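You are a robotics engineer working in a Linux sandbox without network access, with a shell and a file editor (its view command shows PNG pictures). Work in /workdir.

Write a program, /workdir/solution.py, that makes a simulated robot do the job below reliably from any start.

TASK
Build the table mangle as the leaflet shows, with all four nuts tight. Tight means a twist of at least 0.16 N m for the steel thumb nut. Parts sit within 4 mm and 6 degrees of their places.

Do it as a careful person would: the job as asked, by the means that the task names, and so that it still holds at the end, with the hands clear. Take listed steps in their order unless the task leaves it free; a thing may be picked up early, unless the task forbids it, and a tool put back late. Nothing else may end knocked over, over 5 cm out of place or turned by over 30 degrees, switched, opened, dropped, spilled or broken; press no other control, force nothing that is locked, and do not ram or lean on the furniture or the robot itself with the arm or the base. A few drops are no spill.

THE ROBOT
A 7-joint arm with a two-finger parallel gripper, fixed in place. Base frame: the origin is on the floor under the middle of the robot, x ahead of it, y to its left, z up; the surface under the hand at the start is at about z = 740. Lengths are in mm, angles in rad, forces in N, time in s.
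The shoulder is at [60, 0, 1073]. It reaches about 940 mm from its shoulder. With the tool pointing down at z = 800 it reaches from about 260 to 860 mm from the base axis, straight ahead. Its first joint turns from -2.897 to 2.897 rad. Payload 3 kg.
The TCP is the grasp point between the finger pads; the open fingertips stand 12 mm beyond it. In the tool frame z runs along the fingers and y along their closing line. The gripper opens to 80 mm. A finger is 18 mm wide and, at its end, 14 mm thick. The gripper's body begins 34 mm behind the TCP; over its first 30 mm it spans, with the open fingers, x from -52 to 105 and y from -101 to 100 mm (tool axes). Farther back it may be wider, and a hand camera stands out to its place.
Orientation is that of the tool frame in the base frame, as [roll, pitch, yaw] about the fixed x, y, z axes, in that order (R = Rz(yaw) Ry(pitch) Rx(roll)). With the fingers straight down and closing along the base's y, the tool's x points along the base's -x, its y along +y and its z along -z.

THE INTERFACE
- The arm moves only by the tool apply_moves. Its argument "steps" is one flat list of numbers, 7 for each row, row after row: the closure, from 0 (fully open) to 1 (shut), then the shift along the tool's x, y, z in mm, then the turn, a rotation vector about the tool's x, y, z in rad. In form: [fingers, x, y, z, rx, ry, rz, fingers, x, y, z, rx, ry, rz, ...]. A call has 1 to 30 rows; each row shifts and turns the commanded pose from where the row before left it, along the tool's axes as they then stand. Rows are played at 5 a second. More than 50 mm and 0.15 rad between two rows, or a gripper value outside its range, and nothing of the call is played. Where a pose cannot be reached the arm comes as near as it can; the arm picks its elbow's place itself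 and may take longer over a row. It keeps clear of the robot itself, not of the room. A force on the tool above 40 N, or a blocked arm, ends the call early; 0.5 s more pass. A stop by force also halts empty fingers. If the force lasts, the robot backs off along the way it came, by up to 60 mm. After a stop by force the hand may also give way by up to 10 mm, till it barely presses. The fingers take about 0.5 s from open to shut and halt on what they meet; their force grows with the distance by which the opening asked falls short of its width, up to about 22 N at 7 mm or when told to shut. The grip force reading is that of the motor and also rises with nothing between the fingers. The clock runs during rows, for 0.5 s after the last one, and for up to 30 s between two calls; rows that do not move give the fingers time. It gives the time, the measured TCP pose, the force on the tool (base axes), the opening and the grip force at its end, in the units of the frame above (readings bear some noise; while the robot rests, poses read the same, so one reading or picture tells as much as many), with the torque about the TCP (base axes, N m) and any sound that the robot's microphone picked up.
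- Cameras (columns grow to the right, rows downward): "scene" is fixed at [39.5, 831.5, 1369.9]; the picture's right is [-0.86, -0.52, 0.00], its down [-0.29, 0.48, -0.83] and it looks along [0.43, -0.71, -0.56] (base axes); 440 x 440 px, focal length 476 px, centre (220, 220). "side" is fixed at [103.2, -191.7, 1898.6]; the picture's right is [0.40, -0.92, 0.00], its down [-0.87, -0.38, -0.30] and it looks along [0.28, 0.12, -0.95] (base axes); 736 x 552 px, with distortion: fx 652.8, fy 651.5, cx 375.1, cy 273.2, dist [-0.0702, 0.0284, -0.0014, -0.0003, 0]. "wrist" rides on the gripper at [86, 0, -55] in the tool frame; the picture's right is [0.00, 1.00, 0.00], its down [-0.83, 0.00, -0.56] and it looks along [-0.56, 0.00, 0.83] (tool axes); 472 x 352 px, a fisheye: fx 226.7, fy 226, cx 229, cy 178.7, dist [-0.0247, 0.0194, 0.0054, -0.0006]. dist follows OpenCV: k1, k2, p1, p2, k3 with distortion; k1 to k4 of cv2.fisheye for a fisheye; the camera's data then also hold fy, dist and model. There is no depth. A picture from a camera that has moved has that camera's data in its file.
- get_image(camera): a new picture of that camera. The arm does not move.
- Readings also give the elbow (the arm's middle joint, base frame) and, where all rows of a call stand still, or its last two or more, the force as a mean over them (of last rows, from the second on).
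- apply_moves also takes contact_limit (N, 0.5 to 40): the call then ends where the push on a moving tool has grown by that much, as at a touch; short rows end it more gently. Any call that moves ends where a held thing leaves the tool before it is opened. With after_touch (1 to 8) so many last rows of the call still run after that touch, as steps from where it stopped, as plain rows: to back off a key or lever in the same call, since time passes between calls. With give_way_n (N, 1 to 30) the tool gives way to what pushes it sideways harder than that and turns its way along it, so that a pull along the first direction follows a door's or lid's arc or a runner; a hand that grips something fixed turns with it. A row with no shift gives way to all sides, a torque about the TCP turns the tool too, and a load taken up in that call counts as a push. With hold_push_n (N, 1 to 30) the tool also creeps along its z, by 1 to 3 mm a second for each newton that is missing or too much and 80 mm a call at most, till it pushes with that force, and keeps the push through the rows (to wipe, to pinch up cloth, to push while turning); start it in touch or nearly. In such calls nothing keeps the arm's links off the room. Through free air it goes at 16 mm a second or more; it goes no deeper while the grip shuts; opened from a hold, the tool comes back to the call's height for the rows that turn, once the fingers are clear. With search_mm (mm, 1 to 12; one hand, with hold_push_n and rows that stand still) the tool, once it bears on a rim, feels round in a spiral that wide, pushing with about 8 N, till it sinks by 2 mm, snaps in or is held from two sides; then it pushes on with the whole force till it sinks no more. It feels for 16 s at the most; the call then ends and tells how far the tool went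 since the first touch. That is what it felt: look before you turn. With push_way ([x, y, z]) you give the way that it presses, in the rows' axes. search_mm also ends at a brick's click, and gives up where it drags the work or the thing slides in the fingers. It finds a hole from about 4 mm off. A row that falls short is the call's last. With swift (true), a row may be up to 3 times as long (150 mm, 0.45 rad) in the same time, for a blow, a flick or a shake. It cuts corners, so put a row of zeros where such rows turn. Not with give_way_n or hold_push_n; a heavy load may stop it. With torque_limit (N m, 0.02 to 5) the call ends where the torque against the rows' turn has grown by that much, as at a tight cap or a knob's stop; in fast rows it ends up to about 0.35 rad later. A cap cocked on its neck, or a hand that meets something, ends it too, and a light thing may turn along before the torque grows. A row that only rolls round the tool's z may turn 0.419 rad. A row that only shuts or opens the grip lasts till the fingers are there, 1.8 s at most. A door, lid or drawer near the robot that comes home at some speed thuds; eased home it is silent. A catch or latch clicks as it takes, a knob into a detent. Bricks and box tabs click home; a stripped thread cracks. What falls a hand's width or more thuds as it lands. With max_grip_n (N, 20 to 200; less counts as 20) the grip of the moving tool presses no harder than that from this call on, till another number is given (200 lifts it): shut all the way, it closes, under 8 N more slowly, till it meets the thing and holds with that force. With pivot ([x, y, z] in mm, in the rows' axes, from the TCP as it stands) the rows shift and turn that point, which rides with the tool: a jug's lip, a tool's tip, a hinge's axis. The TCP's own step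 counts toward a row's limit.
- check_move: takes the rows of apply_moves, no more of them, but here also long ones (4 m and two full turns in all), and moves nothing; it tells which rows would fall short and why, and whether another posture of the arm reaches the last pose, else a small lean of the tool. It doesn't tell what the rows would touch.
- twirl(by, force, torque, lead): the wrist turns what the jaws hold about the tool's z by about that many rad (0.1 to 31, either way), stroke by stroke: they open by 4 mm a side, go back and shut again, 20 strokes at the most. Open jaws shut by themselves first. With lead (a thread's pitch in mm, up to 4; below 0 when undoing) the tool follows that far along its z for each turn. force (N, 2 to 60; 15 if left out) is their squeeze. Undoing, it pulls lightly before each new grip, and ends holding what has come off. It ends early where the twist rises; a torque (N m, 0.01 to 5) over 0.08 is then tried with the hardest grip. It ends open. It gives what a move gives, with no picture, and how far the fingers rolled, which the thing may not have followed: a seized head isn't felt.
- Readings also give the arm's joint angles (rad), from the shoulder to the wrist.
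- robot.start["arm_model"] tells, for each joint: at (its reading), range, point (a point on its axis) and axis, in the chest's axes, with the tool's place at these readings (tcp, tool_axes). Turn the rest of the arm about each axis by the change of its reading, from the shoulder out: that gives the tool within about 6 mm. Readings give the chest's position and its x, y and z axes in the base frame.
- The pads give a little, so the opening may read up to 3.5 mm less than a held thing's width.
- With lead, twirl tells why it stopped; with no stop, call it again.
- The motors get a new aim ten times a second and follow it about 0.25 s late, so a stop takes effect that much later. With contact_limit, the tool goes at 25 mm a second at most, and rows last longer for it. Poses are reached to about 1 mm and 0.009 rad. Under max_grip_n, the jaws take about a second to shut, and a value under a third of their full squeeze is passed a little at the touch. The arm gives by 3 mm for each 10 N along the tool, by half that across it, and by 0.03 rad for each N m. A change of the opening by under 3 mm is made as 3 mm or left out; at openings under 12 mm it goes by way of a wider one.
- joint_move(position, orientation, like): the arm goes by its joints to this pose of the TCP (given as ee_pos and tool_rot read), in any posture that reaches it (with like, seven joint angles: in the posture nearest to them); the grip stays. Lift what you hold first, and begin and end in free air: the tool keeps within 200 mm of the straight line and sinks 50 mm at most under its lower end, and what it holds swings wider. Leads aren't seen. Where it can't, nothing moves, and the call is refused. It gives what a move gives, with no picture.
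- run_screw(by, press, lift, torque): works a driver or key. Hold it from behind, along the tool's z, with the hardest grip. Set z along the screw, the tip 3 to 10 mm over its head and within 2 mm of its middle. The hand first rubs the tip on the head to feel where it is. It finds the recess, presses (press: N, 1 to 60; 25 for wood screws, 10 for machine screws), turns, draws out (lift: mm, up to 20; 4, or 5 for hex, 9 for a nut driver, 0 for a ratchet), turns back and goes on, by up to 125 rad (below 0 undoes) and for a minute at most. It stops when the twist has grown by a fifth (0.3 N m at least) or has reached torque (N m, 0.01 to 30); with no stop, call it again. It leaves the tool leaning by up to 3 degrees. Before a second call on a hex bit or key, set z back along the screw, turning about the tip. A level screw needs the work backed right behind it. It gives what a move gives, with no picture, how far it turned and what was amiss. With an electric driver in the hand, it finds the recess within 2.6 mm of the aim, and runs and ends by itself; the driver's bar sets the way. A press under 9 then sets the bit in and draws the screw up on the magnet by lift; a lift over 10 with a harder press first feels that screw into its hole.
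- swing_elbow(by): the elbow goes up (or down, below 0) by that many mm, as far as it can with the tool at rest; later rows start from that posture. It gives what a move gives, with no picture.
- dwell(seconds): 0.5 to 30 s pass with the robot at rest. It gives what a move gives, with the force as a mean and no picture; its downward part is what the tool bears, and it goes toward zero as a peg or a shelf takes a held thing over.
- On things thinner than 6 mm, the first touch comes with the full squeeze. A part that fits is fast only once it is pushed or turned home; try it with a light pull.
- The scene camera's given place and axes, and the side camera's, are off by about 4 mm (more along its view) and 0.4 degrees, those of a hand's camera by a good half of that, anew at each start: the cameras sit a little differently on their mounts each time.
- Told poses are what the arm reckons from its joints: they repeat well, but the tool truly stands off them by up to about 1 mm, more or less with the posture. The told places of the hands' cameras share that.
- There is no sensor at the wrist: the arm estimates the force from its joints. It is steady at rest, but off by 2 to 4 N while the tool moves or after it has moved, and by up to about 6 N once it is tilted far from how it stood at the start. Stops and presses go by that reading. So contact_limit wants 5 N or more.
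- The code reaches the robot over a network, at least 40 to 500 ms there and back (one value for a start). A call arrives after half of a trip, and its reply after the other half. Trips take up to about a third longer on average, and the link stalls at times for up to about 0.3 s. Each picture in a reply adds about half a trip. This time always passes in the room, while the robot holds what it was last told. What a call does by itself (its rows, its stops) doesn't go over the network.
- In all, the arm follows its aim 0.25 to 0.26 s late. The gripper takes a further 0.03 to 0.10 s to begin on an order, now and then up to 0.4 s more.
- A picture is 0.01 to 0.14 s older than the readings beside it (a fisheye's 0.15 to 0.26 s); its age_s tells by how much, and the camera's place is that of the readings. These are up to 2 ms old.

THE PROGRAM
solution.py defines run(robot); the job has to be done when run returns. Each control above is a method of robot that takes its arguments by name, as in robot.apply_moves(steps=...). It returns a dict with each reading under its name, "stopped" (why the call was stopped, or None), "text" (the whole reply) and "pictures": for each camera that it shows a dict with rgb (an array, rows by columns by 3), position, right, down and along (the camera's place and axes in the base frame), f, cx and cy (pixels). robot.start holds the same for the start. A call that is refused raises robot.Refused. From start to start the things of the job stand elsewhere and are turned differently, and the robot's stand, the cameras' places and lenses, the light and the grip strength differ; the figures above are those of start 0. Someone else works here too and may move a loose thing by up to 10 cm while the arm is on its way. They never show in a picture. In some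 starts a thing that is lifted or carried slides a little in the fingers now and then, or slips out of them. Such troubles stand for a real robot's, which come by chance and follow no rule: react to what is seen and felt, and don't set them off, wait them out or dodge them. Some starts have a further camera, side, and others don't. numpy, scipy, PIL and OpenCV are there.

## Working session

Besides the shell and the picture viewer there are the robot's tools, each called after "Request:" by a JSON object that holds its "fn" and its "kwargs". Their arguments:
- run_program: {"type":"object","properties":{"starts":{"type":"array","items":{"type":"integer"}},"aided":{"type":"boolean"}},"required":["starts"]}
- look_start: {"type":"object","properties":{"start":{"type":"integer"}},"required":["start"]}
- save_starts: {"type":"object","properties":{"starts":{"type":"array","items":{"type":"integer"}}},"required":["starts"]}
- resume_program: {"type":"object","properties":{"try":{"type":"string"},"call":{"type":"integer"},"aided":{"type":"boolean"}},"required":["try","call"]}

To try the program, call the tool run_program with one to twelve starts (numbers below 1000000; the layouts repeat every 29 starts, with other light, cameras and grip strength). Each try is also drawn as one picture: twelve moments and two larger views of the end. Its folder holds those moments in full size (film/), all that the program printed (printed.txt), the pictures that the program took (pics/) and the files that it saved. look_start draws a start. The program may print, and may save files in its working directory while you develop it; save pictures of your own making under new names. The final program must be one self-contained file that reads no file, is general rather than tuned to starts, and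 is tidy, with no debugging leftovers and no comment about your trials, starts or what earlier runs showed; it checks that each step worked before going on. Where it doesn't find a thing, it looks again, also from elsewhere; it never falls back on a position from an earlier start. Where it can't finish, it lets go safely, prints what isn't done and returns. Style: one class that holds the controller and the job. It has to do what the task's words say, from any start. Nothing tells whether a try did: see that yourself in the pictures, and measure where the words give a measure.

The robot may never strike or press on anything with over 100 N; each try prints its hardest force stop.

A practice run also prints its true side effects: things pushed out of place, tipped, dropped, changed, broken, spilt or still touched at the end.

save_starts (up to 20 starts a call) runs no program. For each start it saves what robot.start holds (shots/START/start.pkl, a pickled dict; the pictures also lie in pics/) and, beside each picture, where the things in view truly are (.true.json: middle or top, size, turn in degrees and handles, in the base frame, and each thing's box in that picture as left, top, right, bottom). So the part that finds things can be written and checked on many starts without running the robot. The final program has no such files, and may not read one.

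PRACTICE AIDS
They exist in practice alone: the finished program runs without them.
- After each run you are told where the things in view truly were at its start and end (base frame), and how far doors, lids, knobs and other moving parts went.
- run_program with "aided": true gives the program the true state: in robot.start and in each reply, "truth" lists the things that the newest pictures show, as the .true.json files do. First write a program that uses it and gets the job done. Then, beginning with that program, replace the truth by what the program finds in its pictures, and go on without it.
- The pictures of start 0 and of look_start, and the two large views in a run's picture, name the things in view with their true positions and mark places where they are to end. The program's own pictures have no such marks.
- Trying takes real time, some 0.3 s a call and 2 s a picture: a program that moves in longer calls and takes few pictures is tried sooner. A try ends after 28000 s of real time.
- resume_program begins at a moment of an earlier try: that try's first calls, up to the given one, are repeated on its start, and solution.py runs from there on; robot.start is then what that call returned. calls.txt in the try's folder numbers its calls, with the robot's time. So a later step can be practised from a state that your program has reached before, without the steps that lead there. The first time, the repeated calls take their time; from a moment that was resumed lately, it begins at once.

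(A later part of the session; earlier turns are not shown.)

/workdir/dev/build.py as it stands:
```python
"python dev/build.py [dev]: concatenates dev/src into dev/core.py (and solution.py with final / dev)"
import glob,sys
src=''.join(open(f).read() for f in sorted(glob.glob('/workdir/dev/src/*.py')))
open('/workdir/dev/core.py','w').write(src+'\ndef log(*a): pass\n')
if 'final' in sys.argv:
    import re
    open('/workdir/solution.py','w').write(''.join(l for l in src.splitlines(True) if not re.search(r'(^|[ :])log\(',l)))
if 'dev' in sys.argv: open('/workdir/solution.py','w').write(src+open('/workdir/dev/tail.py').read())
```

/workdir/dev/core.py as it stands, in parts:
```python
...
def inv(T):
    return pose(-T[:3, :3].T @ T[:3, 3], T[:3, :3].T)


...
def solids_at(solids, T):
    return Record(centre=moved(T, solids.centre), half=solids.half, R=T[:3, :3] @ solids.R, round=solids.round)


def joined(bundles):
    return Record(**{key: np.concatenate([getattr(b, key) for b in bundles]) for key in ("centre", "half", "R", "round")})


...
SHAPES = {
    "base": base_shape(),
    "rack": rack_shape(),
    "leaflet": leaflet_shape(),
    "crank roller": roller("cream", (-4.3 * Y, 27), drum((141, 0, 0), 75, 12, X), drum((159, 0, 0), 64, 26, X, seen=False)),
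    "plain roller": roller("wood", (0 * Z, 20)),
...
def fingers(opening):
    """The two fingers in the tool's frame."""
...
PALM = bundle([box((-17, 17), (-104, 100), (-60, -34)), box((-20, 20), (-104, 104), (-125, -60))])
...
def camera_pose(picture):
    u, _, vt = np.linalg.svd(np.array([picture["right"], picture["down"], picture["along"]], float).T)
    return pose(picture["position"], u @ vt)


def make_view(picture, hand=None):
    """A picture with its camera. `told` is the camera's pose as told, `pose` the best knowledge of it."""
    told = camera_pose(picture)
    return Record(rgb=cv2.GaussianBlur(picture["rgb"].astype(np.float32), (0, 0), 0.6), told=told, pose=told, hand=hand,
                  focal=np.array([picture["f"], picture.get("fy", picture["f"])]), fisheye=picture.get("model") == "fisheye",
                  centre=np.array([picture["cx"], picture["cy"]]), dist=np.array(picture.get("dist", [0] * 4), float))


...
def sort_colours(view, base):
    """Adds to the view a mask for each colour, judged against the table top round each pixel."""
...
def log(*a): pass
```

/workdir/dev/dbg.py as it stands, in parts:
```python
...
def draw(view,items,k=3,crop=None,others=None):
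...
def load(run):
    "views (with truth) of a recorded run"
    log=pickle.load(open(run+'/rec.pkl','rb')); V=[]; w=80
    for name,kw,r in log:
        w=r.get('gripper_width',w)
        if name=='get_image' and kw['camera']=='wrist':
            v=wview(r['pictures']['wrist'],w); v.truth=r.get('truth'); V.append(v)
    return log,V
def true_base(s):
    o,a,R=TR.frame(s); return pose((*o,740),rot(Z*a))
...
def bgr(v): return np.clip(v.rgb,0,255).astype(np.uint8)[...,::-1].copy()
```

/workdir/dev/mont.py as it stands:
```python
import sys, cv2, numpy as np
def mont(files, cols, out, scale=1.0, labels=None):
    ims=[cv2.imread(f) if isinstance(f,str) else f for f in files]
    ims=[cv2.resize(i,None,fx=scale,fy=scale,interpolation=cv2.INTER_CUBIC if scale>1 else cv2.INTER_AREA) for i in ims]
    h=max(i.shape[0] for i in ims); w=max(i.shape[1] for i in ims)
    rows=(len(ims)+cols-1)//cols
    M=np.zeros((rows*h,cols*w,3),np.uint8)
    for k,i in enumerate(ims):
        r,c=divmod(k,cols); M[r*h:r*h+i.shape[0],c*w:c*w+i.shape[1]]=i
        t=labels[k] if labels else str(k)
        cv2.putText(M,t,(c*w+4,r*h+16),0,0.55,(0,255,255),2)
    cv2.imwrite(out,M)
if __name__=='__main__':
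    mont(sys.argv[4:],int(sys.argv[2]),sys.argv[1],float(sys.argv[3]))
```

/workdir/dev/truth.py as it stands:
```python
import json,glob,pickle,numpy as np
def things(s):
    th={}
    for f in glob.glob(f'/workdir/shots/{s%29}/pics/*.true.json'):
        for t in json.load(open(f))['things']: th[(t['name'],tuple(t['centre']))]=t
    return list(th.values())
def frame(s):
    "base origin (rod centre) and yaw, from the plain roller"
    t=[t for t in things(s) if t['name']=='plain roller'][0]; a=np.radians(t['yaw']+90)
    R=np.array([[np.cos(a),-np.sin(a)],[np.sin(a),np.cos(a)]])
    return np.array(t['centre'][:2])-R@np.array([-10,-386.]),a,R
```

Request:
{"fn": "run_program", "kwargs": {"starts": [27,0,3,15]}}

```text
start 27: the program ran to its end; ended at 1021 s after 596 calls; force stops 0; side effects: none; picture: runs/018_start27/film.png
truly, at the start (base frame, mm): black bearing middle [669.0, 27.0, 752.0], turned 106.0 degrees; black bearing middle [650.0, 97.0, 752.0], turned 90.0 degrees; cream bearing middle [619.0, 235.0, 760.0], turned 22.0 degrees; cream bearing middle [538.0, 293.0, 760.0], turned 173.0 degrees; pressure pad middle [464.0, 542.0, 747.0], turned -136.0 degrees; pressure pad middle [655.0, 441.0, 747.0], turned 41.0 degrees; brass bridge middle [427.0, 271.0, 745.0], turned 4.0 degrees; brass bridge middle [459.0, 370.0, 745.0], turned -8.0 degrees; red buffer middle [515.0, 422.0, 749.0], turned 126.0 degrees; red buffer middle [362.0, 223.0, 749.0], turned 114.0 degrees; red buffer middle [359.0, 331.0, 749.0], turned -67.0 degrees; red buffer middle [307.0, 181.0, 749.0], turned 82.0 degrees; crank roller middle [556.0, -276.0, 784.0], turned -90.0 degrees; plain roller middle [534.0, -386.0, 784.0], turned -90.0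 degrees; drip pan middle [412.0, 108.0, 749.0], turned -87.0 degrees; feed board middle [375.0, -87.0, 747.0], turned -3.0 degrees
truly, at the end (base frame, mm): black bearing middle [545.0, 110.0, 792.0], turned 90.0 degrees; black bearing middle [543.0, -110.0, 792.0], turned -91.0 degrees; cream bearing middle [619.0, 235.0, 760.0], turned 22.0 degrees; cream bearing middle [538.0, 293.0, 760.0], turned 173.0 degrees; pressure pad middle [464.0, 542.0, 747.0], turned -136.0 degrees; pressure pad middle [655.0, 441.0, 747.0], turned 41.0 degrees; brass bridge middle [427.0, 271.0, 745.0], turned 4.0 degrees; brass bridge middle [459.0, 370.0, 745.0], turned -8.0 degrees; red buffer middle [515.0, 422.0, 749.0], turned 126.0 degrees; red buffer middle [362.0, 223.0, 749.0], turned 114.0 degrees; red buffer middle [359.0, 331.0, 749.0], turned -67.0 degrees; red buffer middle [307.0, 181.0, 749.0], turned 82.0 degrees; crank roller middle [556.0, -276.0, 784.0], turned -90.0 degrees; plain roller middle [534.0, -386.0, 784.0], turned -90.0 degrees; drip pan middle [544.0, -3.0, 764.0], turned 90.0 degrees; feed board middle [375.0, -87.0, 747.0], turned -3.0 degrees
calls | 596 | real 858 cpu 211 | Gave up: no drip pan was found. | Not built in: drip pan, crank roller, cream bearing, cream bearing, plain roller, pressure pad, pressure pad,  | Nuts not checked for tightness: 4

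start 0: the program ran to its end; ended at 836 s after 407 calls; force stops 0; side effects: none; picture: runs/018_start0/film.png
truly, at the start (base frame, mm): black bearing middle [589.0, 192.0, 752.0], turned -75.0 degrees; black bearing middle [492.0, 327.0, 752.0], turned -17.0 degrees; cream bearing middle [396.0, 352.0, 760.0], turned 100.0 degrees; cream bearing middle [290.0, 344.0, 760.0], turned 75.0 degrees; pressure pad middle [494.0, 507.0, 747.0], turned -97.0 degrees; pressure pad middle [579.0, 405.0, 747.0], turned -86.0 degrees; brass bridge middle [371.0, 447.0, 745.0], turned 117.0 degrees; brass bridge middle [360.0, 263.0, 745.0], turned -12.0 degrees; red buffer middle [421.0, 209.0, 749.0], turned 2.0 degrees; red buffer middle [423.0, 265.0, 749.0], turned -19.0 degrees; red buffer middle [376.0, 12.0, 749.0], turned 0.0 degrees; red buffer middle [297.0, 240.0, 749.0], turned -108.0 degrees; crank roller middle [506.0, -276.0, 784.0], turned -90.0 degrees; plain roller middle [484.0, -386.0, 784.0], turned -90.0 degrees; drip pan middle [299.0, 116.0, 749.0], turned -86.0 degrees; feed board middle [365.0, -122.0, 747.0], turned -84.0 degrees
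truly, at the end (base frame, mm): black bearing middle [494.0, 111.0, 792.0], turned -90.0 degrees; black bearing middle [495.0, -111.0, 792.0], turned -90.0 degrees; cream bearing middle [396.0, 352.0, 760.0], turned 100.0 degrees; cream bearing middle [290.0, 344.0, 760.0], turned 75.0 degrees; pressure pad middle [494.0, 507.0, 747.0], turned -97.0 degrees; pressure pad middle [579.0, 405.0, 747.0], turned -86.0 degrees; brass bridge middle [371.0, 447.0, 745.0], turned 117.0 degrees; brass bridge middle [360.0, 263.0, 745.0], turned -12.0 degrees; red buffer middle [421.0, 209.0, 749.0], turned 2.0 degrees; red buffer middle [423.0, 265.0, 749.0], turned -19.0 degrees; red buffer middle [376.0, 12.0, 749.0], turned 0.0 degrees; red buffer middle [297.0, 240.0, 749.0], turned -108.0 degrees; crank roller middle [604.0, -59.0, 769.0], turned 179.0 degrees; plain roller middle [484.0, -386.0, 784.0], turned -90.0 degrees; drip pan middle [494.0, 0.0, 761.0], turned -90.0 degrees; feed board middle [345.0, -160.0, 747.0], turned -30.0 degrees
calls | 407 | real 682 cpu 70 | Gave up: the crank roller met something above its seat. | Not built in: crank roller, cream bearing, cream bearing, plain roller, pressure pad, pressure pad, red buffer | Nuts not checked for tightness: 4

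start 3: the program ran to its end; ended at 579 s after 308 calls; force stops 0; side effects: none; picture: runs/018_start3/film.png
truly, at the start (base frame, mm): black bearing middle [727.0, 141.0, 752.0], turned 63.0 degrees; black bearing middle [548.0, 454.0, 752.0], turned 114.0 degrees; cream bearing middle [726.0, -46.0, 760.0], turned -170.0 degrees; cream bearing middle [412.0, 242.0, 760.0], turned 83.0 degrees; pressure pad middle [427.0, 457.0, 747.0], turned -53.0 degrees; pressure pad middle [733.0, 288.0, 747.0], turned -125.0 degrees; brass bridge middle [575.0, 270.0, 745.0], turned 112.0 degrees; brass bridge middle [671.0, 481.0, 745.0], turned -100.0 degrees; red buffer middle [544.0, 332.0, 749.0], turned 86.0 degrees; red buffer middle [363.0, -2.0, 749.0], turned -14.0 degrees; red buffer middle [645.0, 225.0, 749.0], turned -62.0 degrees; red buffer middle [405.0, 314.0, 749.0], turned 141.0 degrees; crank roller middle [606.0, -326.0, 784.0], turned -90.0 degrees; plain roller middle [584.0, -436.0, 784.0], turned -90.0 degrees; drip pan middle [452.0, 58.0, 749.0], turned 113.0 degrees; feed board middle [433.0, -130.0, 747.0], turned 44.0 degrees
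truly, at the end (base frame, mm): black bearing middle [593.0, -160.0, 792.0], turned 89.0 degrees; black bearing middle [594.0, 60.0, 792.0], turned 90.0 degrees; cream bearing middle [726.0, -46.0, 760.0], turned -170.0 degrees; cream bearing middle [412.0, 242.0, 760.0], turned 83.0 degrees; pressure pad middle [427.0, 457.0, 747.0], turned -53.0 degrees; pressure pad middle [733.0, 288.0, 747.0], turned -125.0 degrees; brass bridge middle [575.0, 270.0, 745.0], turned 112.0 degrees; brass bridge middle [671.0, 481.0, 745.0], turned -100.0 degrees; red buffer middle [544.0, 332.0, 749.0], turned 86.0 degrees; red buffer middle [363.0, -2.0, 749.0], turned -14.0 degrees; red buffer middle [645.0, 225.0, 749.0], turned -62.0 degrees; red buffer middle [405.0, 314.0, 749.0], turned 141.0 degrees; crank roller middle [606.0, -326.0, 784.0], turned -90.0 degrees; plain roller middle [584.0, -436.0, 784.0], turned -90.0 degrees; drip pan middle [446.0, 107.0, 749.0], turned -120.0 degrees; feed board middle [433.0, -130.0, 747.0], turned 44.0 degrees
calls | 308 | real 503 cpu 55 | Gave up: stopped in row 5: the held thing left the tool; the commanded pose is now the measured one. | Not built in: drip pan, crank roller, cream bearing, cream bearing, plain roller, pressure pad, pressure pad,  | Nuts not checked for tightness: 4

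start 15: the program ran to its end; ended at 935 s after 463 calls; force stops 0; side effects: none; picture: runs/018_start15/film.png
truly, at the start (base frame, mm): black bearing middle [553.0, 411.0, 752.0], turned -72.0 degrees; black bearing middle [186.0, 663.0, 752.0], turned -9.0 degrees; cream bearing middle [54.0, 504.0, 760.0], turned 52.0 degrees; cream bearing middle [164.0, 393.0, 760.0], turned 147.0 degrees; pressure pad middle [363.0, 777.0, 747.0], turned -152.0 degrees; pressure pad middle [232.0, 470.0, 747.0], turned 46.0 degrees; brass bridge middle [122.0, 605.0, 745.0], turned 76.0 degrees; brass bridge middle [-59.0, 559.0, 745.0], turned -120.0 degrees; red buffer middle [165.0, 538.0, 749.0], turned 112.0 degrees; red buffer middle [57.0, 390.0, 749.0], turned 14.0 degrees; red buffer middle [282.0, 531.0, 749.0], turned 78.0 degrees; red buffer middle [447.0, 554.0, 749.0], turned 17.0 degrees; crank roller middle [659.0, 127.0, 784.0], turned -45.0 degrees; plain roller middle [721.0, 34.0, 784.0], turned -45.0 degrees; drip pan middle [269.0, 273.0, 749.0], turned -26.0 degrees; feed board middle [417.0, 121.0, 747.0], turned -37.0 degrees
truly, at the end (base frame, mm): black bearing middle [533.0, 237.0, 792.0], turned -45.0 degrees; black bearing middle [377.0, 392.0, 792.0], turned -45.0 degrees; cream bearing middle [54.0, 504.0, 760.0], turned 52.0 degrees; cream bearing middle [164.0, 393.0, 760.0], turned 147.0 degrees; pressure pad middle [363.0, 777.0, 747.0], turned -152.0 degrees; pressure pad middle [232.0, 470.0, 747.0], turned 46.0 degrees; brass bridge middle [122.0, 605.0, 745.0], turned 76.0 degrees; brass bridge middle [-59.0, 559.0, 745.0], turned -120.0 degrees; red buffer middle [165.0, 538.0, 749.0], turned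 112.0 degrees; red buffer middle [57.0, 390.0, 749.0], turned 14.0 degrees; red buffer middle [282.0, 531.0, 749.0], turned 78.0 degrees; red buffer middle [447.0, 554.0, 749.0], turned 17.0 degrees; crank roller middle [337.0, 595.0, 769.0], turned 29.0 degrees; plain roller middle [721.0, 34.0, 784.0], turned -45.0 degrees; drip pan middle [454.0, 314.0, 761.0], turned 135.0 degrees; feed board middle [417.0, 121.0, 747.0], turned -37.0 degrees
calls | 463 | real 793 cpu 70 | Gave up: the crank roller met something above its seat. | Not built in: crank roller, cream bearing, cream bearing, plain roller, pressure pad, pressure pad, red buffer | Nuts not checked for tightness: 4
```

```bash
cd /workdir; cat > dev/lg.sh <<'E'
#!/bin/bash
# lg.sh run from to [all]: log lines between two call numbers
awk -v a=${2:-0} -v b=${3:-99999} '{n=substr($1,2)+0} (n>=a&&n<=b)||$1!~/^\[/' runs/$1/log.txt | { if [ -z "$4" ]; then grep -v "play [0-9]* {[^}]*} None [^h]*$"; else cat; fi; } | sed -e "s/stopped in row/row/; s/the force on the tool changed by as much as was asked; the commanded pose now lies on the row's line, as far along as the tool got/TOUCH/; s/; the commanded pose is now the measured one//; s/(the readings are from after the stop)//; s/{'contact_limit': \([0-9]*\)}/L\1/; s/  */ /g; s/\[ /[/g" | cut -c1-170
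E
chmod +x dev/lg.sh; dev/lg.sh 018_start27 54 260 | head -70
```

```text
[54] found crank roller 1.19 False [534.6 -275.9 785. ] [-0. 0. 1.]
[54] found plain roller 1.13 False [534.6 -385.7 784.9] [0. -0. 1.]
[54] found feed board 1.26 False [376.4 -86.5 746.9] [0. 0. 1.]
[54] found drip pan 0.85 False [413.5 109.9 748.5] [0. 0. 1.]
[54] found pressure pad 1.30 False [656.2 442.1 747.3] [0. 0. 1.]
[54] found pressure pad 1.28 False [464.7 542.2 747.2] [0. 0. 1.]
[54] found brass bridge 1.26 False [428.7 270.9 744.9] [0. 0. 1.]
[54] found brass bridge 1.25 False [459.8 369.9 745.3] [0. 0. 1.]
[54] found red buffer 1.14 False [515.2 422.6 748.8] [0. 0. 1.]
[54] found red buffer 1.18 False [360.3 331. 748.8] [0. 0. 1.]
[54] found red buffer 1.07 False [362.3 223. 748.8] [0. 0. 1.]
[54] found red buffer 1.07 False [308.1 181.1 748.8] [0. 0. 1.]
[54] found cream bearing 1.20 False [620.9 235.7 760.6] [0. 0. 1.]
[54] found cream bearing 1.19 False [538.7 293.7 760.9] [0. 0. 1.]
[54] found black bearing 1.12 False [670.4 28. 752.8] [0. 0. 1.]
[54] found black bearing 1.16 False [650.4 98.4 752.7] [0. 0. 1.]
[54] found thumb nut 1.16 False [441.6 -197.6 748. ] [0. 0. 1.]
[54] found thumb nut 1.18 False [556.8 -469.6 748. ] [0. 0. 1.]
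[54] found thumb nut 1.05 False [388.7 -405. 748. ] [0. 0. 1.]
[102] STEP 0 black bearing clock 158.2
[102] TAKE black bearing [125.9 27. 12.8] w 24.0 38 lean 0 cost 0.1
[106] hover 1.20 0.86 [0.3 -0.1 -0.5]
[114] hold 0.68 n103 [-0. 0.6 -0. ] [0. -0.8 0. ]
[114] hold 0.67 n103 [-0. 0.6 -0.1] [0. -1. 0.]
[114] base 0.69 n232 [0.6 0.2 -0. ]
[117] let go at 23.099973817422324
[126] seat 0.67 0.66 0.33 0.32 0.32 0.25 0.23 0.18 0.21 0.21 0.24 0.28 0.23 0.23 0.26 0.32 0.33 0.27 0.19 0.21 0.26 0.28 n116 [0.7 -0.5 1.4] 0.7 deg match (array([0.8]), 
[126] STEP 1 black bearing clock 209.2
[126] TAKE black bearing [106.3 97.5 12.7] w 24.0 38 lean 0 cost 2.6
[130] hover 0.83 0.87 [-0.5 -0.5 0.1]
[139] hold 0.55 n103 [-0.2 0.4 -0.7] [0. 0.2 0.1]
[139] hold 0.75 n103 [-1.8 0.8 0.4] [0. -0.5 0.1]
[139] base 0.69 n212 [-0.5 -0.3 0. ]
[141] let go at 22.350714058728727
[143] play 30 L12 row 27: TOUCH [543. -110.4 858.1] [0.3 0.3 14.7] 23.7 [1.9, -1.0, -2.2]
[145] play 17 L12 row 5: TOUCH [543. -109.9 858. ] [-0.3 0.2 37. ] 23.7 [1.2, 0.6, -2.2]
[147] play 17 L12 row 4: TOUCH [542.6 -109.9 859.8] [0.6 0.2 38.8] 23.7 [2.0, -1.2, 0.2]
[149] play 18 L12 row 5: TOUCH [543.4 -110.7 858.3] [1.4 0.6 37.3] 23.7 [1.1, -0.8, -1.4]
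[157] seat 0.71 0.69 0.38 0.45 0.42 0.42 0.16 0.24 0.25 0.23 0.18 0.19 0.20 0.16 0.19 0.26 0.23 0.21 0.15 0.14 0.17 0.19 n117 [0.5 0.3 -0.7] 0.6 deg match (array([0.8]), 
[157] STEP 2 drip pan clock 274.7
[157] TAKE drip pan [-130.6 109.9 8.5] w 60.0 67 lean 0 cost 5.8
[161] hover 1.21 0.89 [-1.1 -1.7 -0. ]
[169] hold 0.69 n90 [-0.3 0.3 0.2] [-0. -0.5 -0.1]
[169] hold 0.76 n94 [-4.5 -0. 2.5] [-0. -1. 0.2]
[169] base 0.00 n0 [0. 0. 0.]
[174] hold 0.78 n92 [-0.3 -0.1 -0.3] [0. -0.4 0.1]
[174] hold 0.80 n94 [-3.7 0. -1.4] [0. 1.3 0.1]
[174] base 0.67 n36 [-0.1 -0.1 0. ]
[178] play 19 L10 row 19: TOUCH [543.9 31.6 770.6] [-0.2 0. 3.2] 59.8 [-1.3, -0.7, 1.2]
[178] setback in install
[178] SETBACK the drip pan met something above its seat
[181] LAY drip pan [110. 40. 9.] [0. 0. 1.]
[185] TAKE drip pan [110. 40. 9.] w 60.0 74 lean 0 cost 2.7
[189] hover 1.14 0.81 [1. 5.3 -0.3]
[199] hold 0.29 n87 [0.2 0.2 0.4] [-0. -0.1 0. ]
[199] hold 0.61 n89 [-4.4 0. 2.2] [0. -1.4 0. ]
[199] base 0.59 n60 [0.1 0.1 -0. ]
[204] hold 0.61 n89 [0.1 -0. -0.2] [0. 0. -0.]
[204] hold 0.63 n83 [-0.8 0.5 -2.1] [-0. -2.6 0.1]
[204] base 0.55 n60 [-0.7 0.2 -0.1]
[213] seat 0.59 0.75 0.73 0.46 0.44 n154 [2.8 -1.1 0.1] 2.8 deg match (array([0.1]), array([1.]))
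[213] SETBACK the drip pan is not on its seat
[214] CLEAR drip pan
[214] SETBACK the drip pan cannot be taken up
Gave up: no drip pan was found.
Not built in: drip pan, crank roller, cream bearing, cream bearing, plain roller, pressure pad, pressure pad, red buffer, red buffer, red buffer, red buffer, brass bridge
Nuts not checked for tightness: 4
```

```bash
cd /workdir; dev/lg.sh 018_start0 100 290 | grep -v found | head -70; echo; dev/lg.sh 018_start3 100 200 | grep -v found | head -50
```

```text
[104] seat 0.64 0.62 0.31 0.32 0.34 0.32 0.16 0.18 0.23 0.24 0.23 0.18 0.24 0.20 0.24 0.28 0.33 0.23 0.20 0.14 0.15 0.13 n115 [1. -0.4 0.5] 1.2 deg match (array([0.8]), a
[104] STEP 1 black bearing clock 197.2
[104] TAKE black bearing [17.5 394.1 12.1] w 24.0 38 lean 0 cost 1.8
[108] hover 1.16 0.82 [-0.1 -0.3 -0.2]
[115] LAY black bearing [10. 380. 12.3] [0. 0. 1.]
[119] TAKE black bearing [10. 380. 12.3] w 24.0 31 lean 0 cost 1.2
[123] hover 1.19 0.85 [-0.1 -0.9 -0.3]
[132] hold 0.50 n102 [0.4 0.3 -0.7] [0. -0.6 -0. ]
[132] hold 0.75 n102 [0.4 1. -0.6] [0. -0.8 0.1]
[132] base 0.70 n206 [-0.1 -0.1 0.1]
[135] let go at 23.192397818686004
[144] seat 0.72 0.70 0.32 0.42 0.41 0.41 0.18 0.20 0.24 0.24 0.17 0.21 0.21 0.19 0.17 0.23 0.20 0.19 0.21 0.23 0.25 0.28 n115 [0.8 0.2 0.1] 1.0 deg match (array([0.8]), a
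[144] STEP 2 drip pan clock 275.9
[144] TAKE drip pan [-195.2 115.7 9.3] w 60.0 74 lean 15 cost 4.9
[148] hover 1.13 0.83 [-0.2 1. -0.4]
[156] LAY drip pan [10. 260. 9.3] [0. 0. 1.]
[160] TAKE drip pan [10. 260. 9.3] w 60.0 74 lean 0 cost 0.3
[163] hover 1.00 0.71 [-0.1 0.8 -0.4]
[171] hold 0.59 n78 [-0.1 0.4 0.8] [-0. -0.2 0.1]
[171] hold 0.70 n89 [1.5 -0.1 2.1] [0. -0.2 0. ]
[171] base 0.73 n14 [-0.4 0.1 0. ]
[175] hold 0.77 n80 [-0.5 0.1 0. ] [-0. -0.2 -0. ]
[175] hold 0.77 n80 [-0.5 0.1 -0. ] [-0. -0.2 -0. ]
[175] base 0.65 n56 [-0.4 -0.2 0.1]
[185] seat 0.77 0.69 0.67 0.39 0.44 n152 [-0.5 -0.2 1.6] 2.4 deg match (array([0.1]), array([1.]))
[185] STEP 3 crank roller clock 362.2
[185] TAKE crank roller [-10.4 -276.4 44.8] w 40.0 54 lean 0 cost 0.1
[189] hover 1.03 0.80 [-1. 0.6 0.2]
[197] hold 0.35 n61 [0.4 0.3 0.6] [-0. -0.5 0.1]
[197] hold 0.37 n56 [1. 0.1 0.3] [-0. -1.7 0. ]
[197] base 0.52 n36 [0.2 -0.6 0. ]
[203] hold 0.41 n60 [-0. -0.1 -0.2] [0. 0.3 0. ]
[203] hold 0.73 n56 [0.1 0.6 -2.7] [-0. 0.2 0.3]
[203] base 0.59 n50 [0.5 0. -0.1]
[206] play 19 L10 row 19: TOUCH [493.5 12.7 797. ] [-0.1 0.4 3.4] 39.0 [0.4, -0.6, -3.8]
[206] setback in install
[206] SETBACK the crank roller met something above its seat
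[209] LAY crank roller [110. 20. 37.8] [0. 0. 1.]
[213] TAKE crank roller [110. 20. 27.3] w 40.0 54 lean 4 cost 0.4
[216] hover 0.92 0.81 [0. 0.5 2.3]
[225] hold 0.19 n60 [-0.1 -0.1 0.1] [0. -0.2 -0.1]
[225] hold 0.48 n66 [-0.2 -0. 3.5] [0. -0.9 0. ]
[225] base 0.54 n36 [0.1 0.3 -0. ]
[231] hold 0.46 n66 [0.1 -0.1 0.2] [0. -0.1 -0. ]
[231] hold 0.49 n61 [-0.6 -0.1 -1.9] [0. -1.8 -0. ]
[231] base 0.56 n52 [-0.2 0.4 -0. ]
[233] play 19 L10 row 13: TOUCH [493.4 -10.9 808.7] [-0.4 -0.2 10. ] 39.0 [0.4, 0.3, -6.3]
[233] setback in install
[233] SETBACK the crank roller met something above its seat
[236] LAY crank roller [110. -20. 37.8] [0. 0. 1.]
[240] TAKE crank roller [110. -20. 27.3] w 40.0 54 lean 4 cost 0.4
[243] hover 0.98 0.76 [0.2 3. 2.5]
[251] hold 0.24 n60 [-0. 0.2 -0.2] [-0. 0.2 0.1]
[251] hold 0.48 n56 [-0.7 -0. 0.9] [-0. -2.9 -0. ]
[251] base 0.54 n36 [0.3 0.5 -0. ]
[257] hold 0.48 n57 [0. -0. 0.3] [0. -0.2 -0.1]
[257] hold 0.72 n55 [0.6 0.7 -1.9] [-0. 0.9 0.3]
[257] base 0.58 n54 [-0.4 0.4 0. ]
[261] play 19 L10 row 18: TOUCH [494.6 -10.7 798.1] [0.1 -0.4 3.3] 39.0 [-0.5, 0.7, -3.7]
[261] setback in install
[261] SETBACK the crank roller met something above its seat
[264] LAY crank roller [110. -40. 37.8] [0. 0. 1.]
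[268] TAKE crank roller [110. -40. 27.3] w 40.0 54 lean 4 cost 0.8
[271] hover 0.97 0.80 [1.8 2.2 2.3]
[279] hold 0.21 n58 [0.4 0.2 -0.4] [-0. 0.4 0.1]
[279] hold 0.45 n62 [1.9 0.2 1.4] [-0. -2.4 0.1]
[279] base 0.51 n36 [0.3 -0.3 0. ]
[283] hold 0.47 n61 [0.2 -0.1 -0.1] [0. 0.2 -0.1]
[283] hold 0.71 n56 [5.4 0.7 -2.6] [-0. 0.3 0.1]
[283] base 0.58 n51 [0.6 0.2 -0.1]

[101] play 30 L12 row 3: TOUCH [596.6 -160.6 905.3] [0.8 -0.3 72.1] 23.6 [4.2, -1.1, -0.4]
[103] play 30 L12 row 3: TOUCH [596.5 -160.7 905.2] [0.7 0.8 71.9] 23.6 [1.0, 0.8, -1.0]
[105] play 30 L12 row 5: TOUCH [596.6 -160.9 905. ] [-0.4 0.6 71.8] 23.6 [2.0, 2.1, 1.2]
[106] play 3 {} None [595.6 -162.4 904.8] [-1.2 -1.2 -0.2] 30.6 [0.0, -0.5, 0.1] heard: thud
[111] seat 0.60 0.58 0.25 0.38 0.37 0.36 0.22 0.27 0.23 0.25 0.22 0.21 0.20 0.20 0.17 0.21 0.20 0.17 0.11 0.12 0.14 0.13 n117 [0.6 0.2 0.3] 0.1 deg match (array([0.8]), a
[111] STEP 2 drip pan clock 181.9
[111] TAKE drip pan [-142. 110.2 8.6] w 60.0 74 lean 0 cost 0.6
[115] hover 0.97 0.80 [-1.2 1.3 -0.2]
[125] hold 0.65 n88 [0.3 0. -0.2] [-0. -0.5 -0. ]
[125] hold 0.62 n107 [-3.3 0.5 3.9] [-0. 0.4 0.3]
[125] base 0.73 n15 [-0.3 0.2 -0. ]
[130] hold 0.78 n88 [-0. 0.1 -0.2] [-0. 0.1 0.1]
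[130] hold 0.82 n87 [-0.5 0.1 -0.2] [-0. 0.1 0.1]
[130] base 0.64 n57 [0. -0.2 -0. ]
[133] play 19 L10 row 18: TOUCH [597.2 -51. 771.9] [0.9 -0.4 5.9] 59.8 [-0.8, -1.4, 1.1]
[133] setback in install
[133] SETBACK the drip pan met something above its seat
[136] LAY drip pan [-150. 120. 8.7] [0. 0. 1.]
[140] TAKE drip pan [-150. 120. 8.7] w 60.0 74 lean 0 cost 0.9
[143] hover 0.97 0.66 [1.7 -2.1 0. ]
[155] hold 0.59 n89 [-0.2 0.1 -0.2] [-0. -0.1 0. ]
[155] hold 0.53 n91 [-1.1 -0. 1.9] [0. -2.7 0. ]
[155] base 0.79 n14 [-0.4 -0.1 -0. ]
[159] hold 0.62 n89 [0.2 -0. -0.1] [0. -0.1 -0. ]
[159] hold 0.81 n87 [-1.3 -0. -0.1] [0. -0.2 -0. ]
[159] base 0.64 n61 [-0.2 -0.1 0.1]
[163] play 19 L10 row 19: TOUCH [596.7 -51.8 772.2] [0.7 -0.1 6.1] 59.8 [-0.6, 0.6, 2.2]
[163] setback in install
[163] SETBACK the drip pan met something above its seat
[166] LAY drip pan [-150. 120. 8.7] [0. 0. 1.]
[170] TAKE drip pan [-150. 120. 8.7] w 60.0 74 lean 0 cost 0.9
[173] hover 1.01 0.70 [1.8 -3.4 -0.2]
[184] hold 0.15 n86 [-0.1 -0.1 -0.1] [0. 0.2 -0. ]
[184] hold 0.68 n114 [-0.8 0. 5.2] [0. -1.3 -0. ]
[184] base 0.71 n14 [-0.2 0.2 0. ]
[189] hold 0.73 n101 [-0.6 0.1 -0.3] [0. -0.3 -0.1]
[189] hold 0.78 n92 [-0.5 -0. -1.8] [0. 1. -0.1]
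[189] base 0.70 n58 [-0.1 -0.1 -0.1]
[192] play 19 L10 row 18: TOUCH [596.6 -52. 776. ] [0.5 -0.4 6.1] 59.6 [0.3, 1.3, -1.1]
[192] setback in install
[192] SETBACK the drip pan met something above its seat
[195] LAY drip pan [-150. 120. 8.7] [0. 0. 1.]
[199] TAKE drip pan [-150. 120. 8.7] w 60.0 74 lean 0 cost 0.9
Gave up: row 5: the held thing left the tool.
Not built in: drip pan, crank roller, cream bearing, cream bearing, plain roller, pressure pad, pressure pad, red buffer, red buffer, red buffer, red buffer, brass bridge
Nuts not checked for tightness: 4
```

```bash
cd /workdir; cat >> dev/dbg.py <<'E'
_REC={}
def rec(run):
    if run not in _REC: _REC[run]=pickle.load(open('/workdir/runs/%s/rec.pkl'%run,'rb'))
    return _REC[run]
def at(run,call,colours=True):
    "the view of a recorded get_image call and the job's state then"
    name,kw,r=rec(run)[call]; assert name=='get_image',name
    st=Record(**pickle.loads(r['state'])); pic=r['pictures']['wrist']; tool=camera_pose(pic)@inv(st.lens)
    v=make_view(pic,solids_at(joined([fingers(round(st.opening)),PALM]),tool)); v.tool,v.pose=tool,v.told@st.mount; v.truth=r.get('truth')
    if colours and st.base is not None: sort_colours(v,st.base)
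    return v,st
def after(run,call):
    "the state at the next picture"
    L=rec(run); return Record(**pickle.loads(next(r for n,k,r in L[call+1:] if n=='get_image')['state']))
E
cat > dev/t14.py <<'E'
from dbg import *
ims=[]
for run,c in [('018_start27',169),('018_start27',174),('018_start0',197),('018_start0',203)]:
    v,st=at(run,c); h=after(run,c).held or st.held
    ims.append(draw(v,[(SHAPES[st.held.kind],v.tool@st.held.pose)],k=2))
cv2.imwrite('/tmp/a.png',np.vstack([np.hstack(ims[:2]),np.hstack(ims[2:])]))
E
python dev/t14.py
```

```text
(no output)
```

View /tmp/a.png

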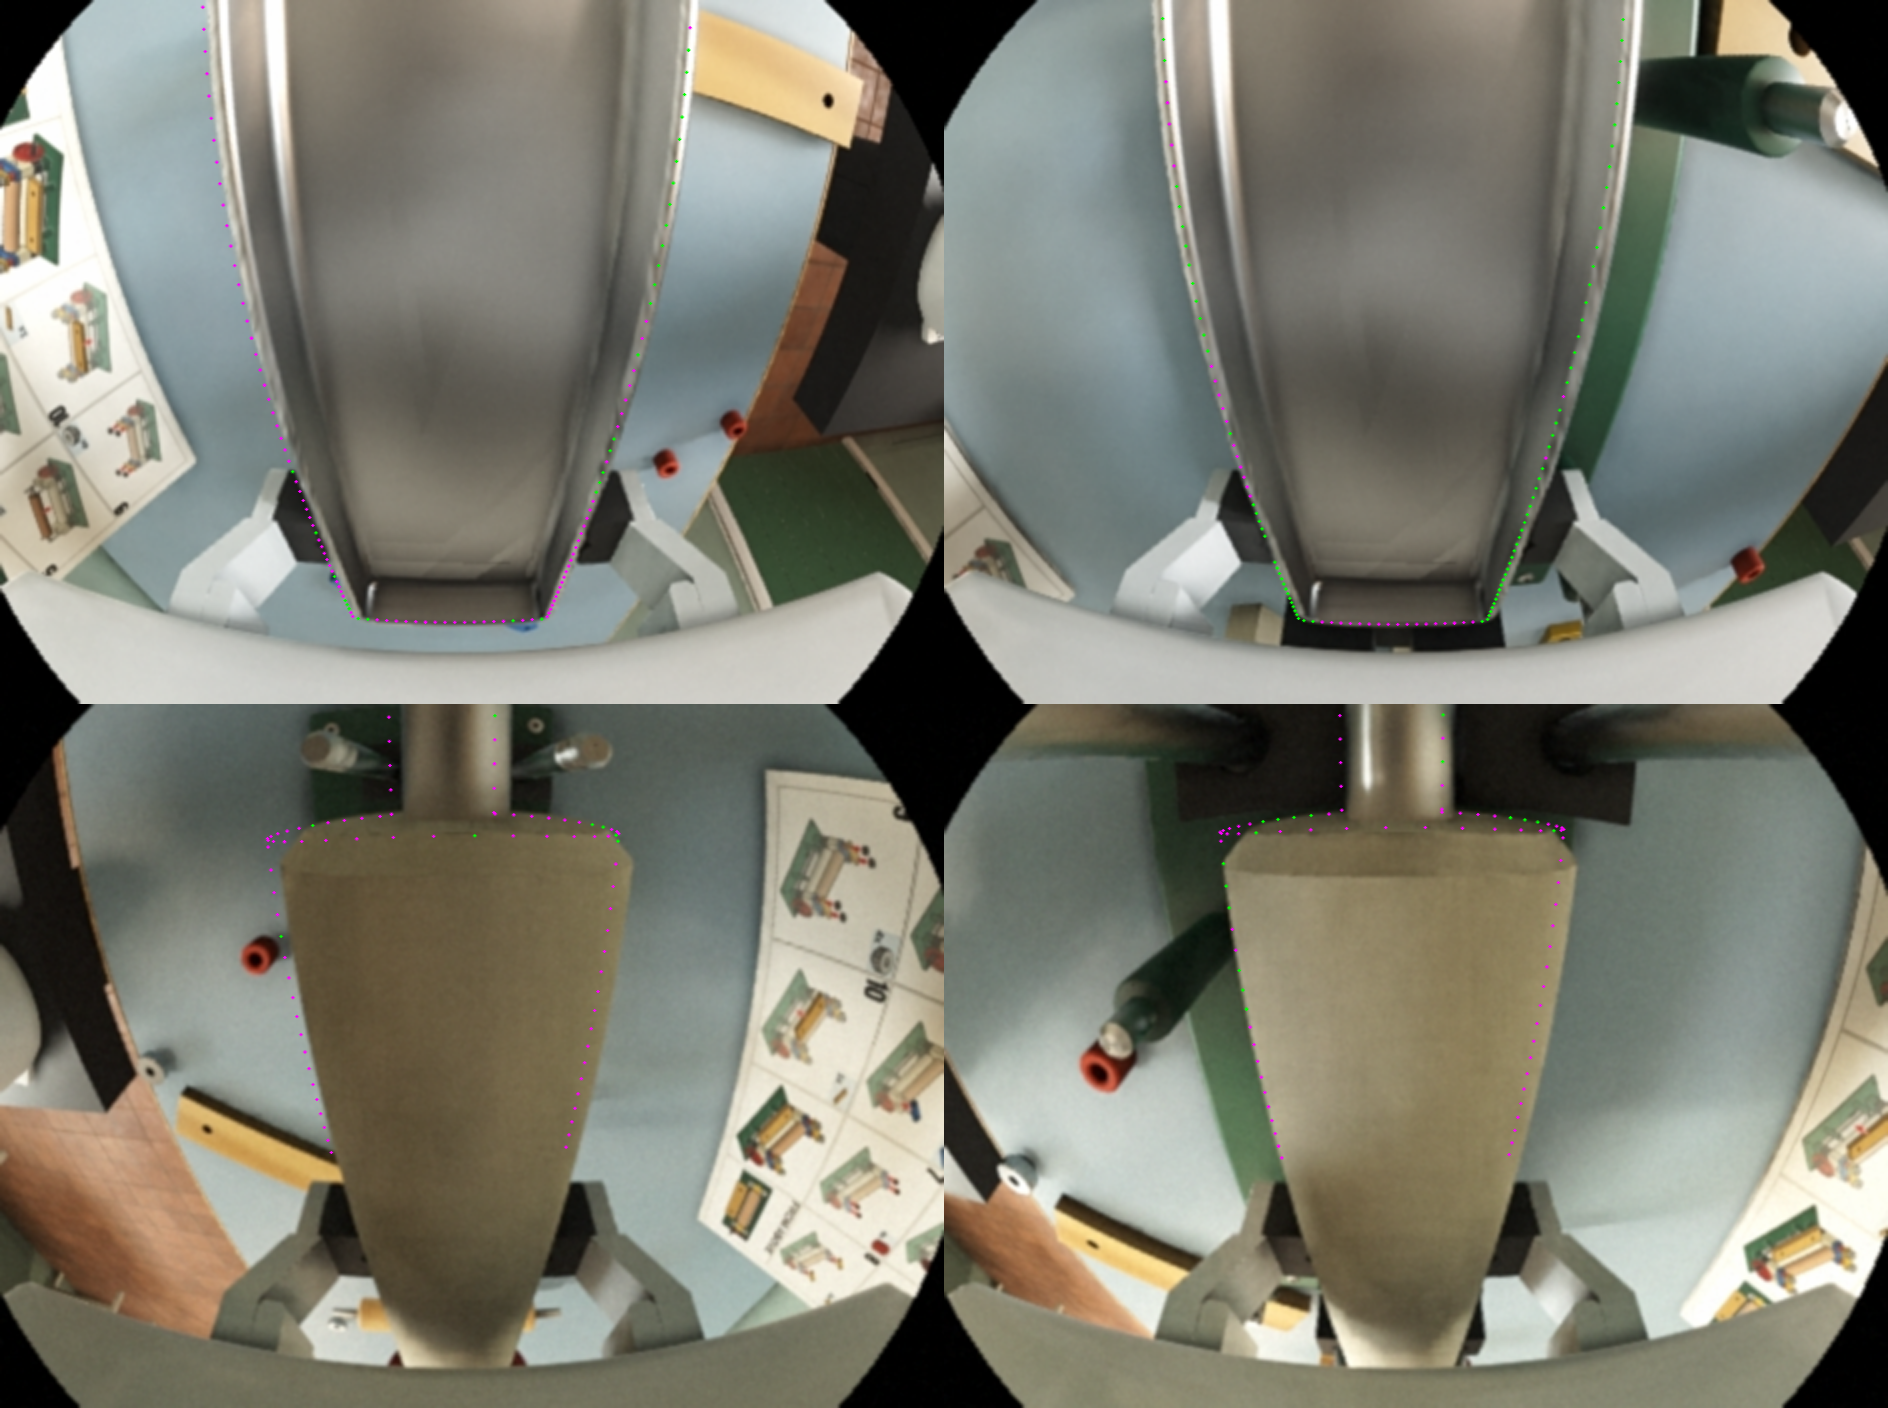

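```bash
cd /workdir; for s in 3 15 0 27; do grep -E "calibrated" runs/018_start$s/log.txt; done; cat > dev/t15.py <<'E'
from dbg import *
import re
for run in sorted(glob.glob('runs/018*')):
    s=int(run.split('start')[1]); D=[]
    for l in open(run+'/log.txt'):
        m=re.match(r'\[(\d+)\] found (\w+ \w+) (\S+) \S+ \[(.*?)\]',l)
        if m and int(m[1])<70 and m[2] not in('thumb nut','crank roller'):
            p=np.array(m[4].split(),float); D.append(min((p-t['centre'] for t in TR.things(s) if t['name']==m[2]),key=np.linalg.norm))
    print(s,true_base(s)[:3,3],np.median(D,0),np.std(D,0))
E
python dev/t15.py; dev/lg.sh 018_start3 54 107 all| grep -v found | cut -c1-130
```

```text
[30] calibrated 9 0.6760666034336537 [596.2 -50.3 740.3] 0.08332305382666119 [-0.4 -0.1  1.9] [ 0.1  0.1 -0.1]
[30] calibrated 9 0.7334451652322524 [455.2 313.3 740.6] 44.65974563136731 [ 0.6 -0.3 -0.5] [-0.2 -0.3  0.2]
[30] calibrated 9 0.666586350014728 [494.1   0.9 739.7] 0.1459055086818995 [ 0.6  0.2 -2. ] [0.  0.  0.1]
[30] calibrated 9 0.6999454924007027 [544.6   0.5 740. ] 0.23172267589988566 [ 1.   1.6 -4.5] [ 0.2  0.3 -0.1]
0 [494.   0. 740.] [ 0.1  0.8 -0.1] [0.37 0.38 0.28]
15 [455.13 314.01 740.  ] [0.  0.1 0.3] [0.78 0.76 0.33]
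27 [544.   0. 740.] [1.1 0.5 0.2] [0.51 0.57 0.45]
3 [594. -50. 740.] [2.3 0.1 0. ] [0.4  0.89 0.33]
[54] STEP 0 black bearing clock 63.3
[54] TAKE black bearing [-45.4 505.8 12.1] w 24.0 38 lean 0 cost 0.3
[55] play 3 {} None [469. -222.6 981.8] [0.1 0.1 -0.1] 38.2 [0.2, 0.1, -0.4]
[57] play 22 {} None [550. 455.6 819.9] [-0.1 0.2 1.6] 38.2 [-0.1, -0.1, -0.9]
[58] hover 1.18 0.84 [-0. 0.3 -0.1]
[59] play 4 {} None [550. 456.2 797.3] [-0. 0.5 1. ] 38.2 [-0.6, 0.6, -0.9]
[60] play 2 {} None [550.2 456.2 796.2] [0.2 0.5 -0.1] 38.2 [-0.3, -0.5, -1.1]
[61] play 10 L12 None [550. 455.3 763.2] [-0. -0.4 -0.1] 38.2 [-0.3, 0.4, 0.9]
[62] play 5 L10 None [550.3 455.1 758.7] [0.3 -0.6 0.4] 38.2 [-0.5, -0.3, 0.4]
[63] play 3 {'max_grip_n': 200} None [550.3 455.1 758.8] [0.1 -0.3 0.3] 23.6 [0.0, 0.0, 0.5]
[64] play 5 {} None [550.1 455.5 787.4] [0.1 -0.2 -0.9] 23.6 [1.0, -0.3, -4.0]
[66] play 22 {} None [596.9 60.1 936.5] [0.9 0.4 -1.3] 23.6 [0.4, 0.8, -0.7]
[67] hold 0.76 n99 [-0.8 0.2 -0.4] [0. -0.7 0. ]
[67] hold 0.76 n99 [-0.9 0.2 -0.4] [0. -0.8 0. ]
[67] base 0.63 n230 [0.2 0.8 -0. ]
[68] play 3 {} None [595.8 60.1 925. ] [0.3 -0.2 -1.4] 23.6 [-0.3, 0.2, -0.1]
[69] play 2 {} None [595.5 60.2 926. ] [-0. -0.1 -0.4] 23.6 [-0.5, 0.2, -0.2]
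[70] play 10 L8 None [596. 60.1 917.8] [0.5 -0.2 0.4] 23.6 [0.0, 0.3, -0.1]
[70] let go at 22.628521118598997
[71] play 2 {} None [595.9 60.1 917.6] [0.4 -0.2 -0.2] 23.6 [0.2, 0.0, -0.2]
[72] play 30 L12 None [595.8 59.9 842.9] [0.2 -0.3 -0.4] 23.6 [2.9, 1.3, 0.3]
[73] play 10 L12 None [595.7 60.1 821.9] [0.2 -0.2 0.9] 23.6 [6.1, 1.8, 0.8]
[74] play 3 {} None [595.8 60.2 821.7] [0.2 0. 0.2] 30.8 [0.1, 1.2, -0.6]
[75] play 13 {} None [595.2 60.5 935.2] [-1.9 0. -1.2] 30.8 [0.5, 1.0, -2.1]
[76] play 3 {} None [595.2 60.5 935.1] [-0.9 0. -0.7] 80.0 [0.4, 1.1, -2.1]
[78] play 5 {} None [540.5 -6.7 974.7] [-0.6 -0.3 -0.6] 80.0 [-0.1, 0.9, -1.2]
[79] seat 0.72 0.70 0.31 0.36 0.35 0.34 0.23 0.22 0.29 0.25 0.27 0.31 0.25 0.23 0.31 0.29 0.28 0.29 0.27 0.24 0.30 0.33 n114 [1.1 
[79] STEP 1 black bearing clock 132.6
[79] TAKE black bearing [134.5 191.2 12. ] w 24.0 38 lean 0 cost 1.2
[80] play 3 {} None [540.6 -6.7 974.6] [-0.2 -0.1 -0.4] 37.6 [0.0, 0.9, -1.2]
[82] play 10 {} None [730. 141.6 817.2] [-0.4 0.5 -1.1] 37.6 [0.4, -0.2, 0.6]
[83] hover 1.18 0.84 [-0.2 -0.1 0.1]
[84] play 4 {} None [729.9 140.9 797. ] [-0.3 -0.1 0.7] 37.6 [-1.4, -0.8, -0.1]
[85] play 2 {} None [729.9 140.7 795.8] [-0.3 -0.3 -0.5] 37.6 [-0.7, -0.6, 0.4]
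[86] play 10 L12 None [730.1 141.1 764.1] [-0.1 0.1 0.8] 37.6 [-0.1, 0.1, -1.1]
[87] play 5 L10 None [730.2 141.1 759. ] [0. 0.1 0.7] 37.6 [-1.1, 1.1, -1.2]
[88] play 3 {'max_grip_n': 200} None [730.2 141. 759.1] [0. -0.1 0.4] 23.6 [-0.8, 0.7, -1.7]
[89] play 5 {} None [729.9 140.9 788.1] [-0.3 -0.1 -0.2] 23.6 [0.2, 0.2, -2.1]
[91] play 21 {} None [595.8 -160.5 938.4] [-0.6 -0.2 0.3] 23.6 [0.4, 1.0, -2.4]
[92] hold 0.78 n99 [-0.1 -0.1 -0.3] [0. -0.8 -0. ]
[92] hold 0.78 n99 [-0.1 -0.1 -0.4] [0. -0.8 -0. ]
[92] base 0.71 n201 [0.1 -0.7 0. ]
[93] play 3 {} None [596.1 -160.1 926.5] [-0.3 0.9 -0.2] 23.6 [-1.1, -0.6, -1.7]
[94] play 2 {} None [596.7 -160.9 926.4] [0.3 0.1 -0.3] 23.6 [-1.5, -0.2, -2.3]
[95] play 10 L8 None [596.9 -160.7 918.5] [0.5 0.3 0.8] 23.6 [1.3, 1.1, 0.5]
[95] let go at 22.256236920340257
[96] play 2 {} None [596.9 -160.7 918.4] [0.5 0.3 -0.1] 23.6 [1.8, 1.1, 0.4]
[97] play 30 L12 row 9: TOUCH [596.6 -160.8 905.1] [0.1 0.1 61.6] 23.6 [-0.4, 0.9, 0.6]
[98] play 4 {} None [596.8 -160.5 906.4] [-0.2 -0.2 -0.7] 23.6 [-0.1, 0.5, -2.9]
[99] play 30 L12 row 4: TOUCH [596.6 -160.7 905.1] [-0.4 -0.4 71.9] 23.6 [-0.6, 0.6, 0.5]
[100] play 4 {} None [596.6 -160.3 906.1] [0.8 0. -1. ] 23.6 [5.2, -0.9, -3.4]
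[101] play 30 L12 row 3: TOUCH [596.6 -160.6 905.3] [0.8 -0.3 72.1] 23.6 [4.2, -1.1, -0.4]
[102] play 4 {} None [596.6 -160.6 907.1] [0.8 1. -0.2] 23.6 [7.0, -1.1, -4.1]
[103] play 30 L12 row 3: TOUCH [596.5 -160.7 905.2] [0.7 0.8 71.9] 23.6 [1.0, 0.8, -1.0]
[104] play 4 {} None [596.6 -160.8 906. ] [-0.4 0.8 -1.2] 23.6 [4.1, 1.7, -3.9]
[105] play 30 L12 row 5: TOUCH [596.6 -160.9 905. ] [-0.4 0.6 71.8] 23.6 [2.0, 2.1, 1.2]
[106] play 3 {} None [595.6 -162.4 904.8] [-1.2 -1.2 -0.2] 30.6 [0.0, -0.5, 0.1] heard: thud
[107] play 5 {} None [595.6 -162. 934.9] [-1.7 -0.8 -0.1] 30.6 [-1.0, 0.2, -1.8]
Gave up: row 5: the held thing left the tool.
Not built in: drip pan, crank roller, cream bearing, cream bearing, plain roller, pressure pad, pressure pad, red buffer, red buff
Nuts not checked for tightness: 4
```

```bash
cd /workdir; cat > dev/t14.py <<'E'
from dbg import *
ims=[]
for run,c in [('018_start0',21),('018_start0',163),('018_start27',213),('018_start0',185)]:
    v,st=at(run,c)
    im=cv2.resize(bgr(v),None,fx=3,fy=3,interpolation=cv2.INTER_CUBIC)
    im=np.clip((im/255.)**0.7*255,0,255).astype(np.uint8)
    ims.append(im[120:850,220:1200])
cv2.imwrite('/tmp/a.png',np.vstack([np.hstack(ims[:2]),np.hstack(ims[2:])]))
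E
python dev/t14.py
```

```text
(no output)
```

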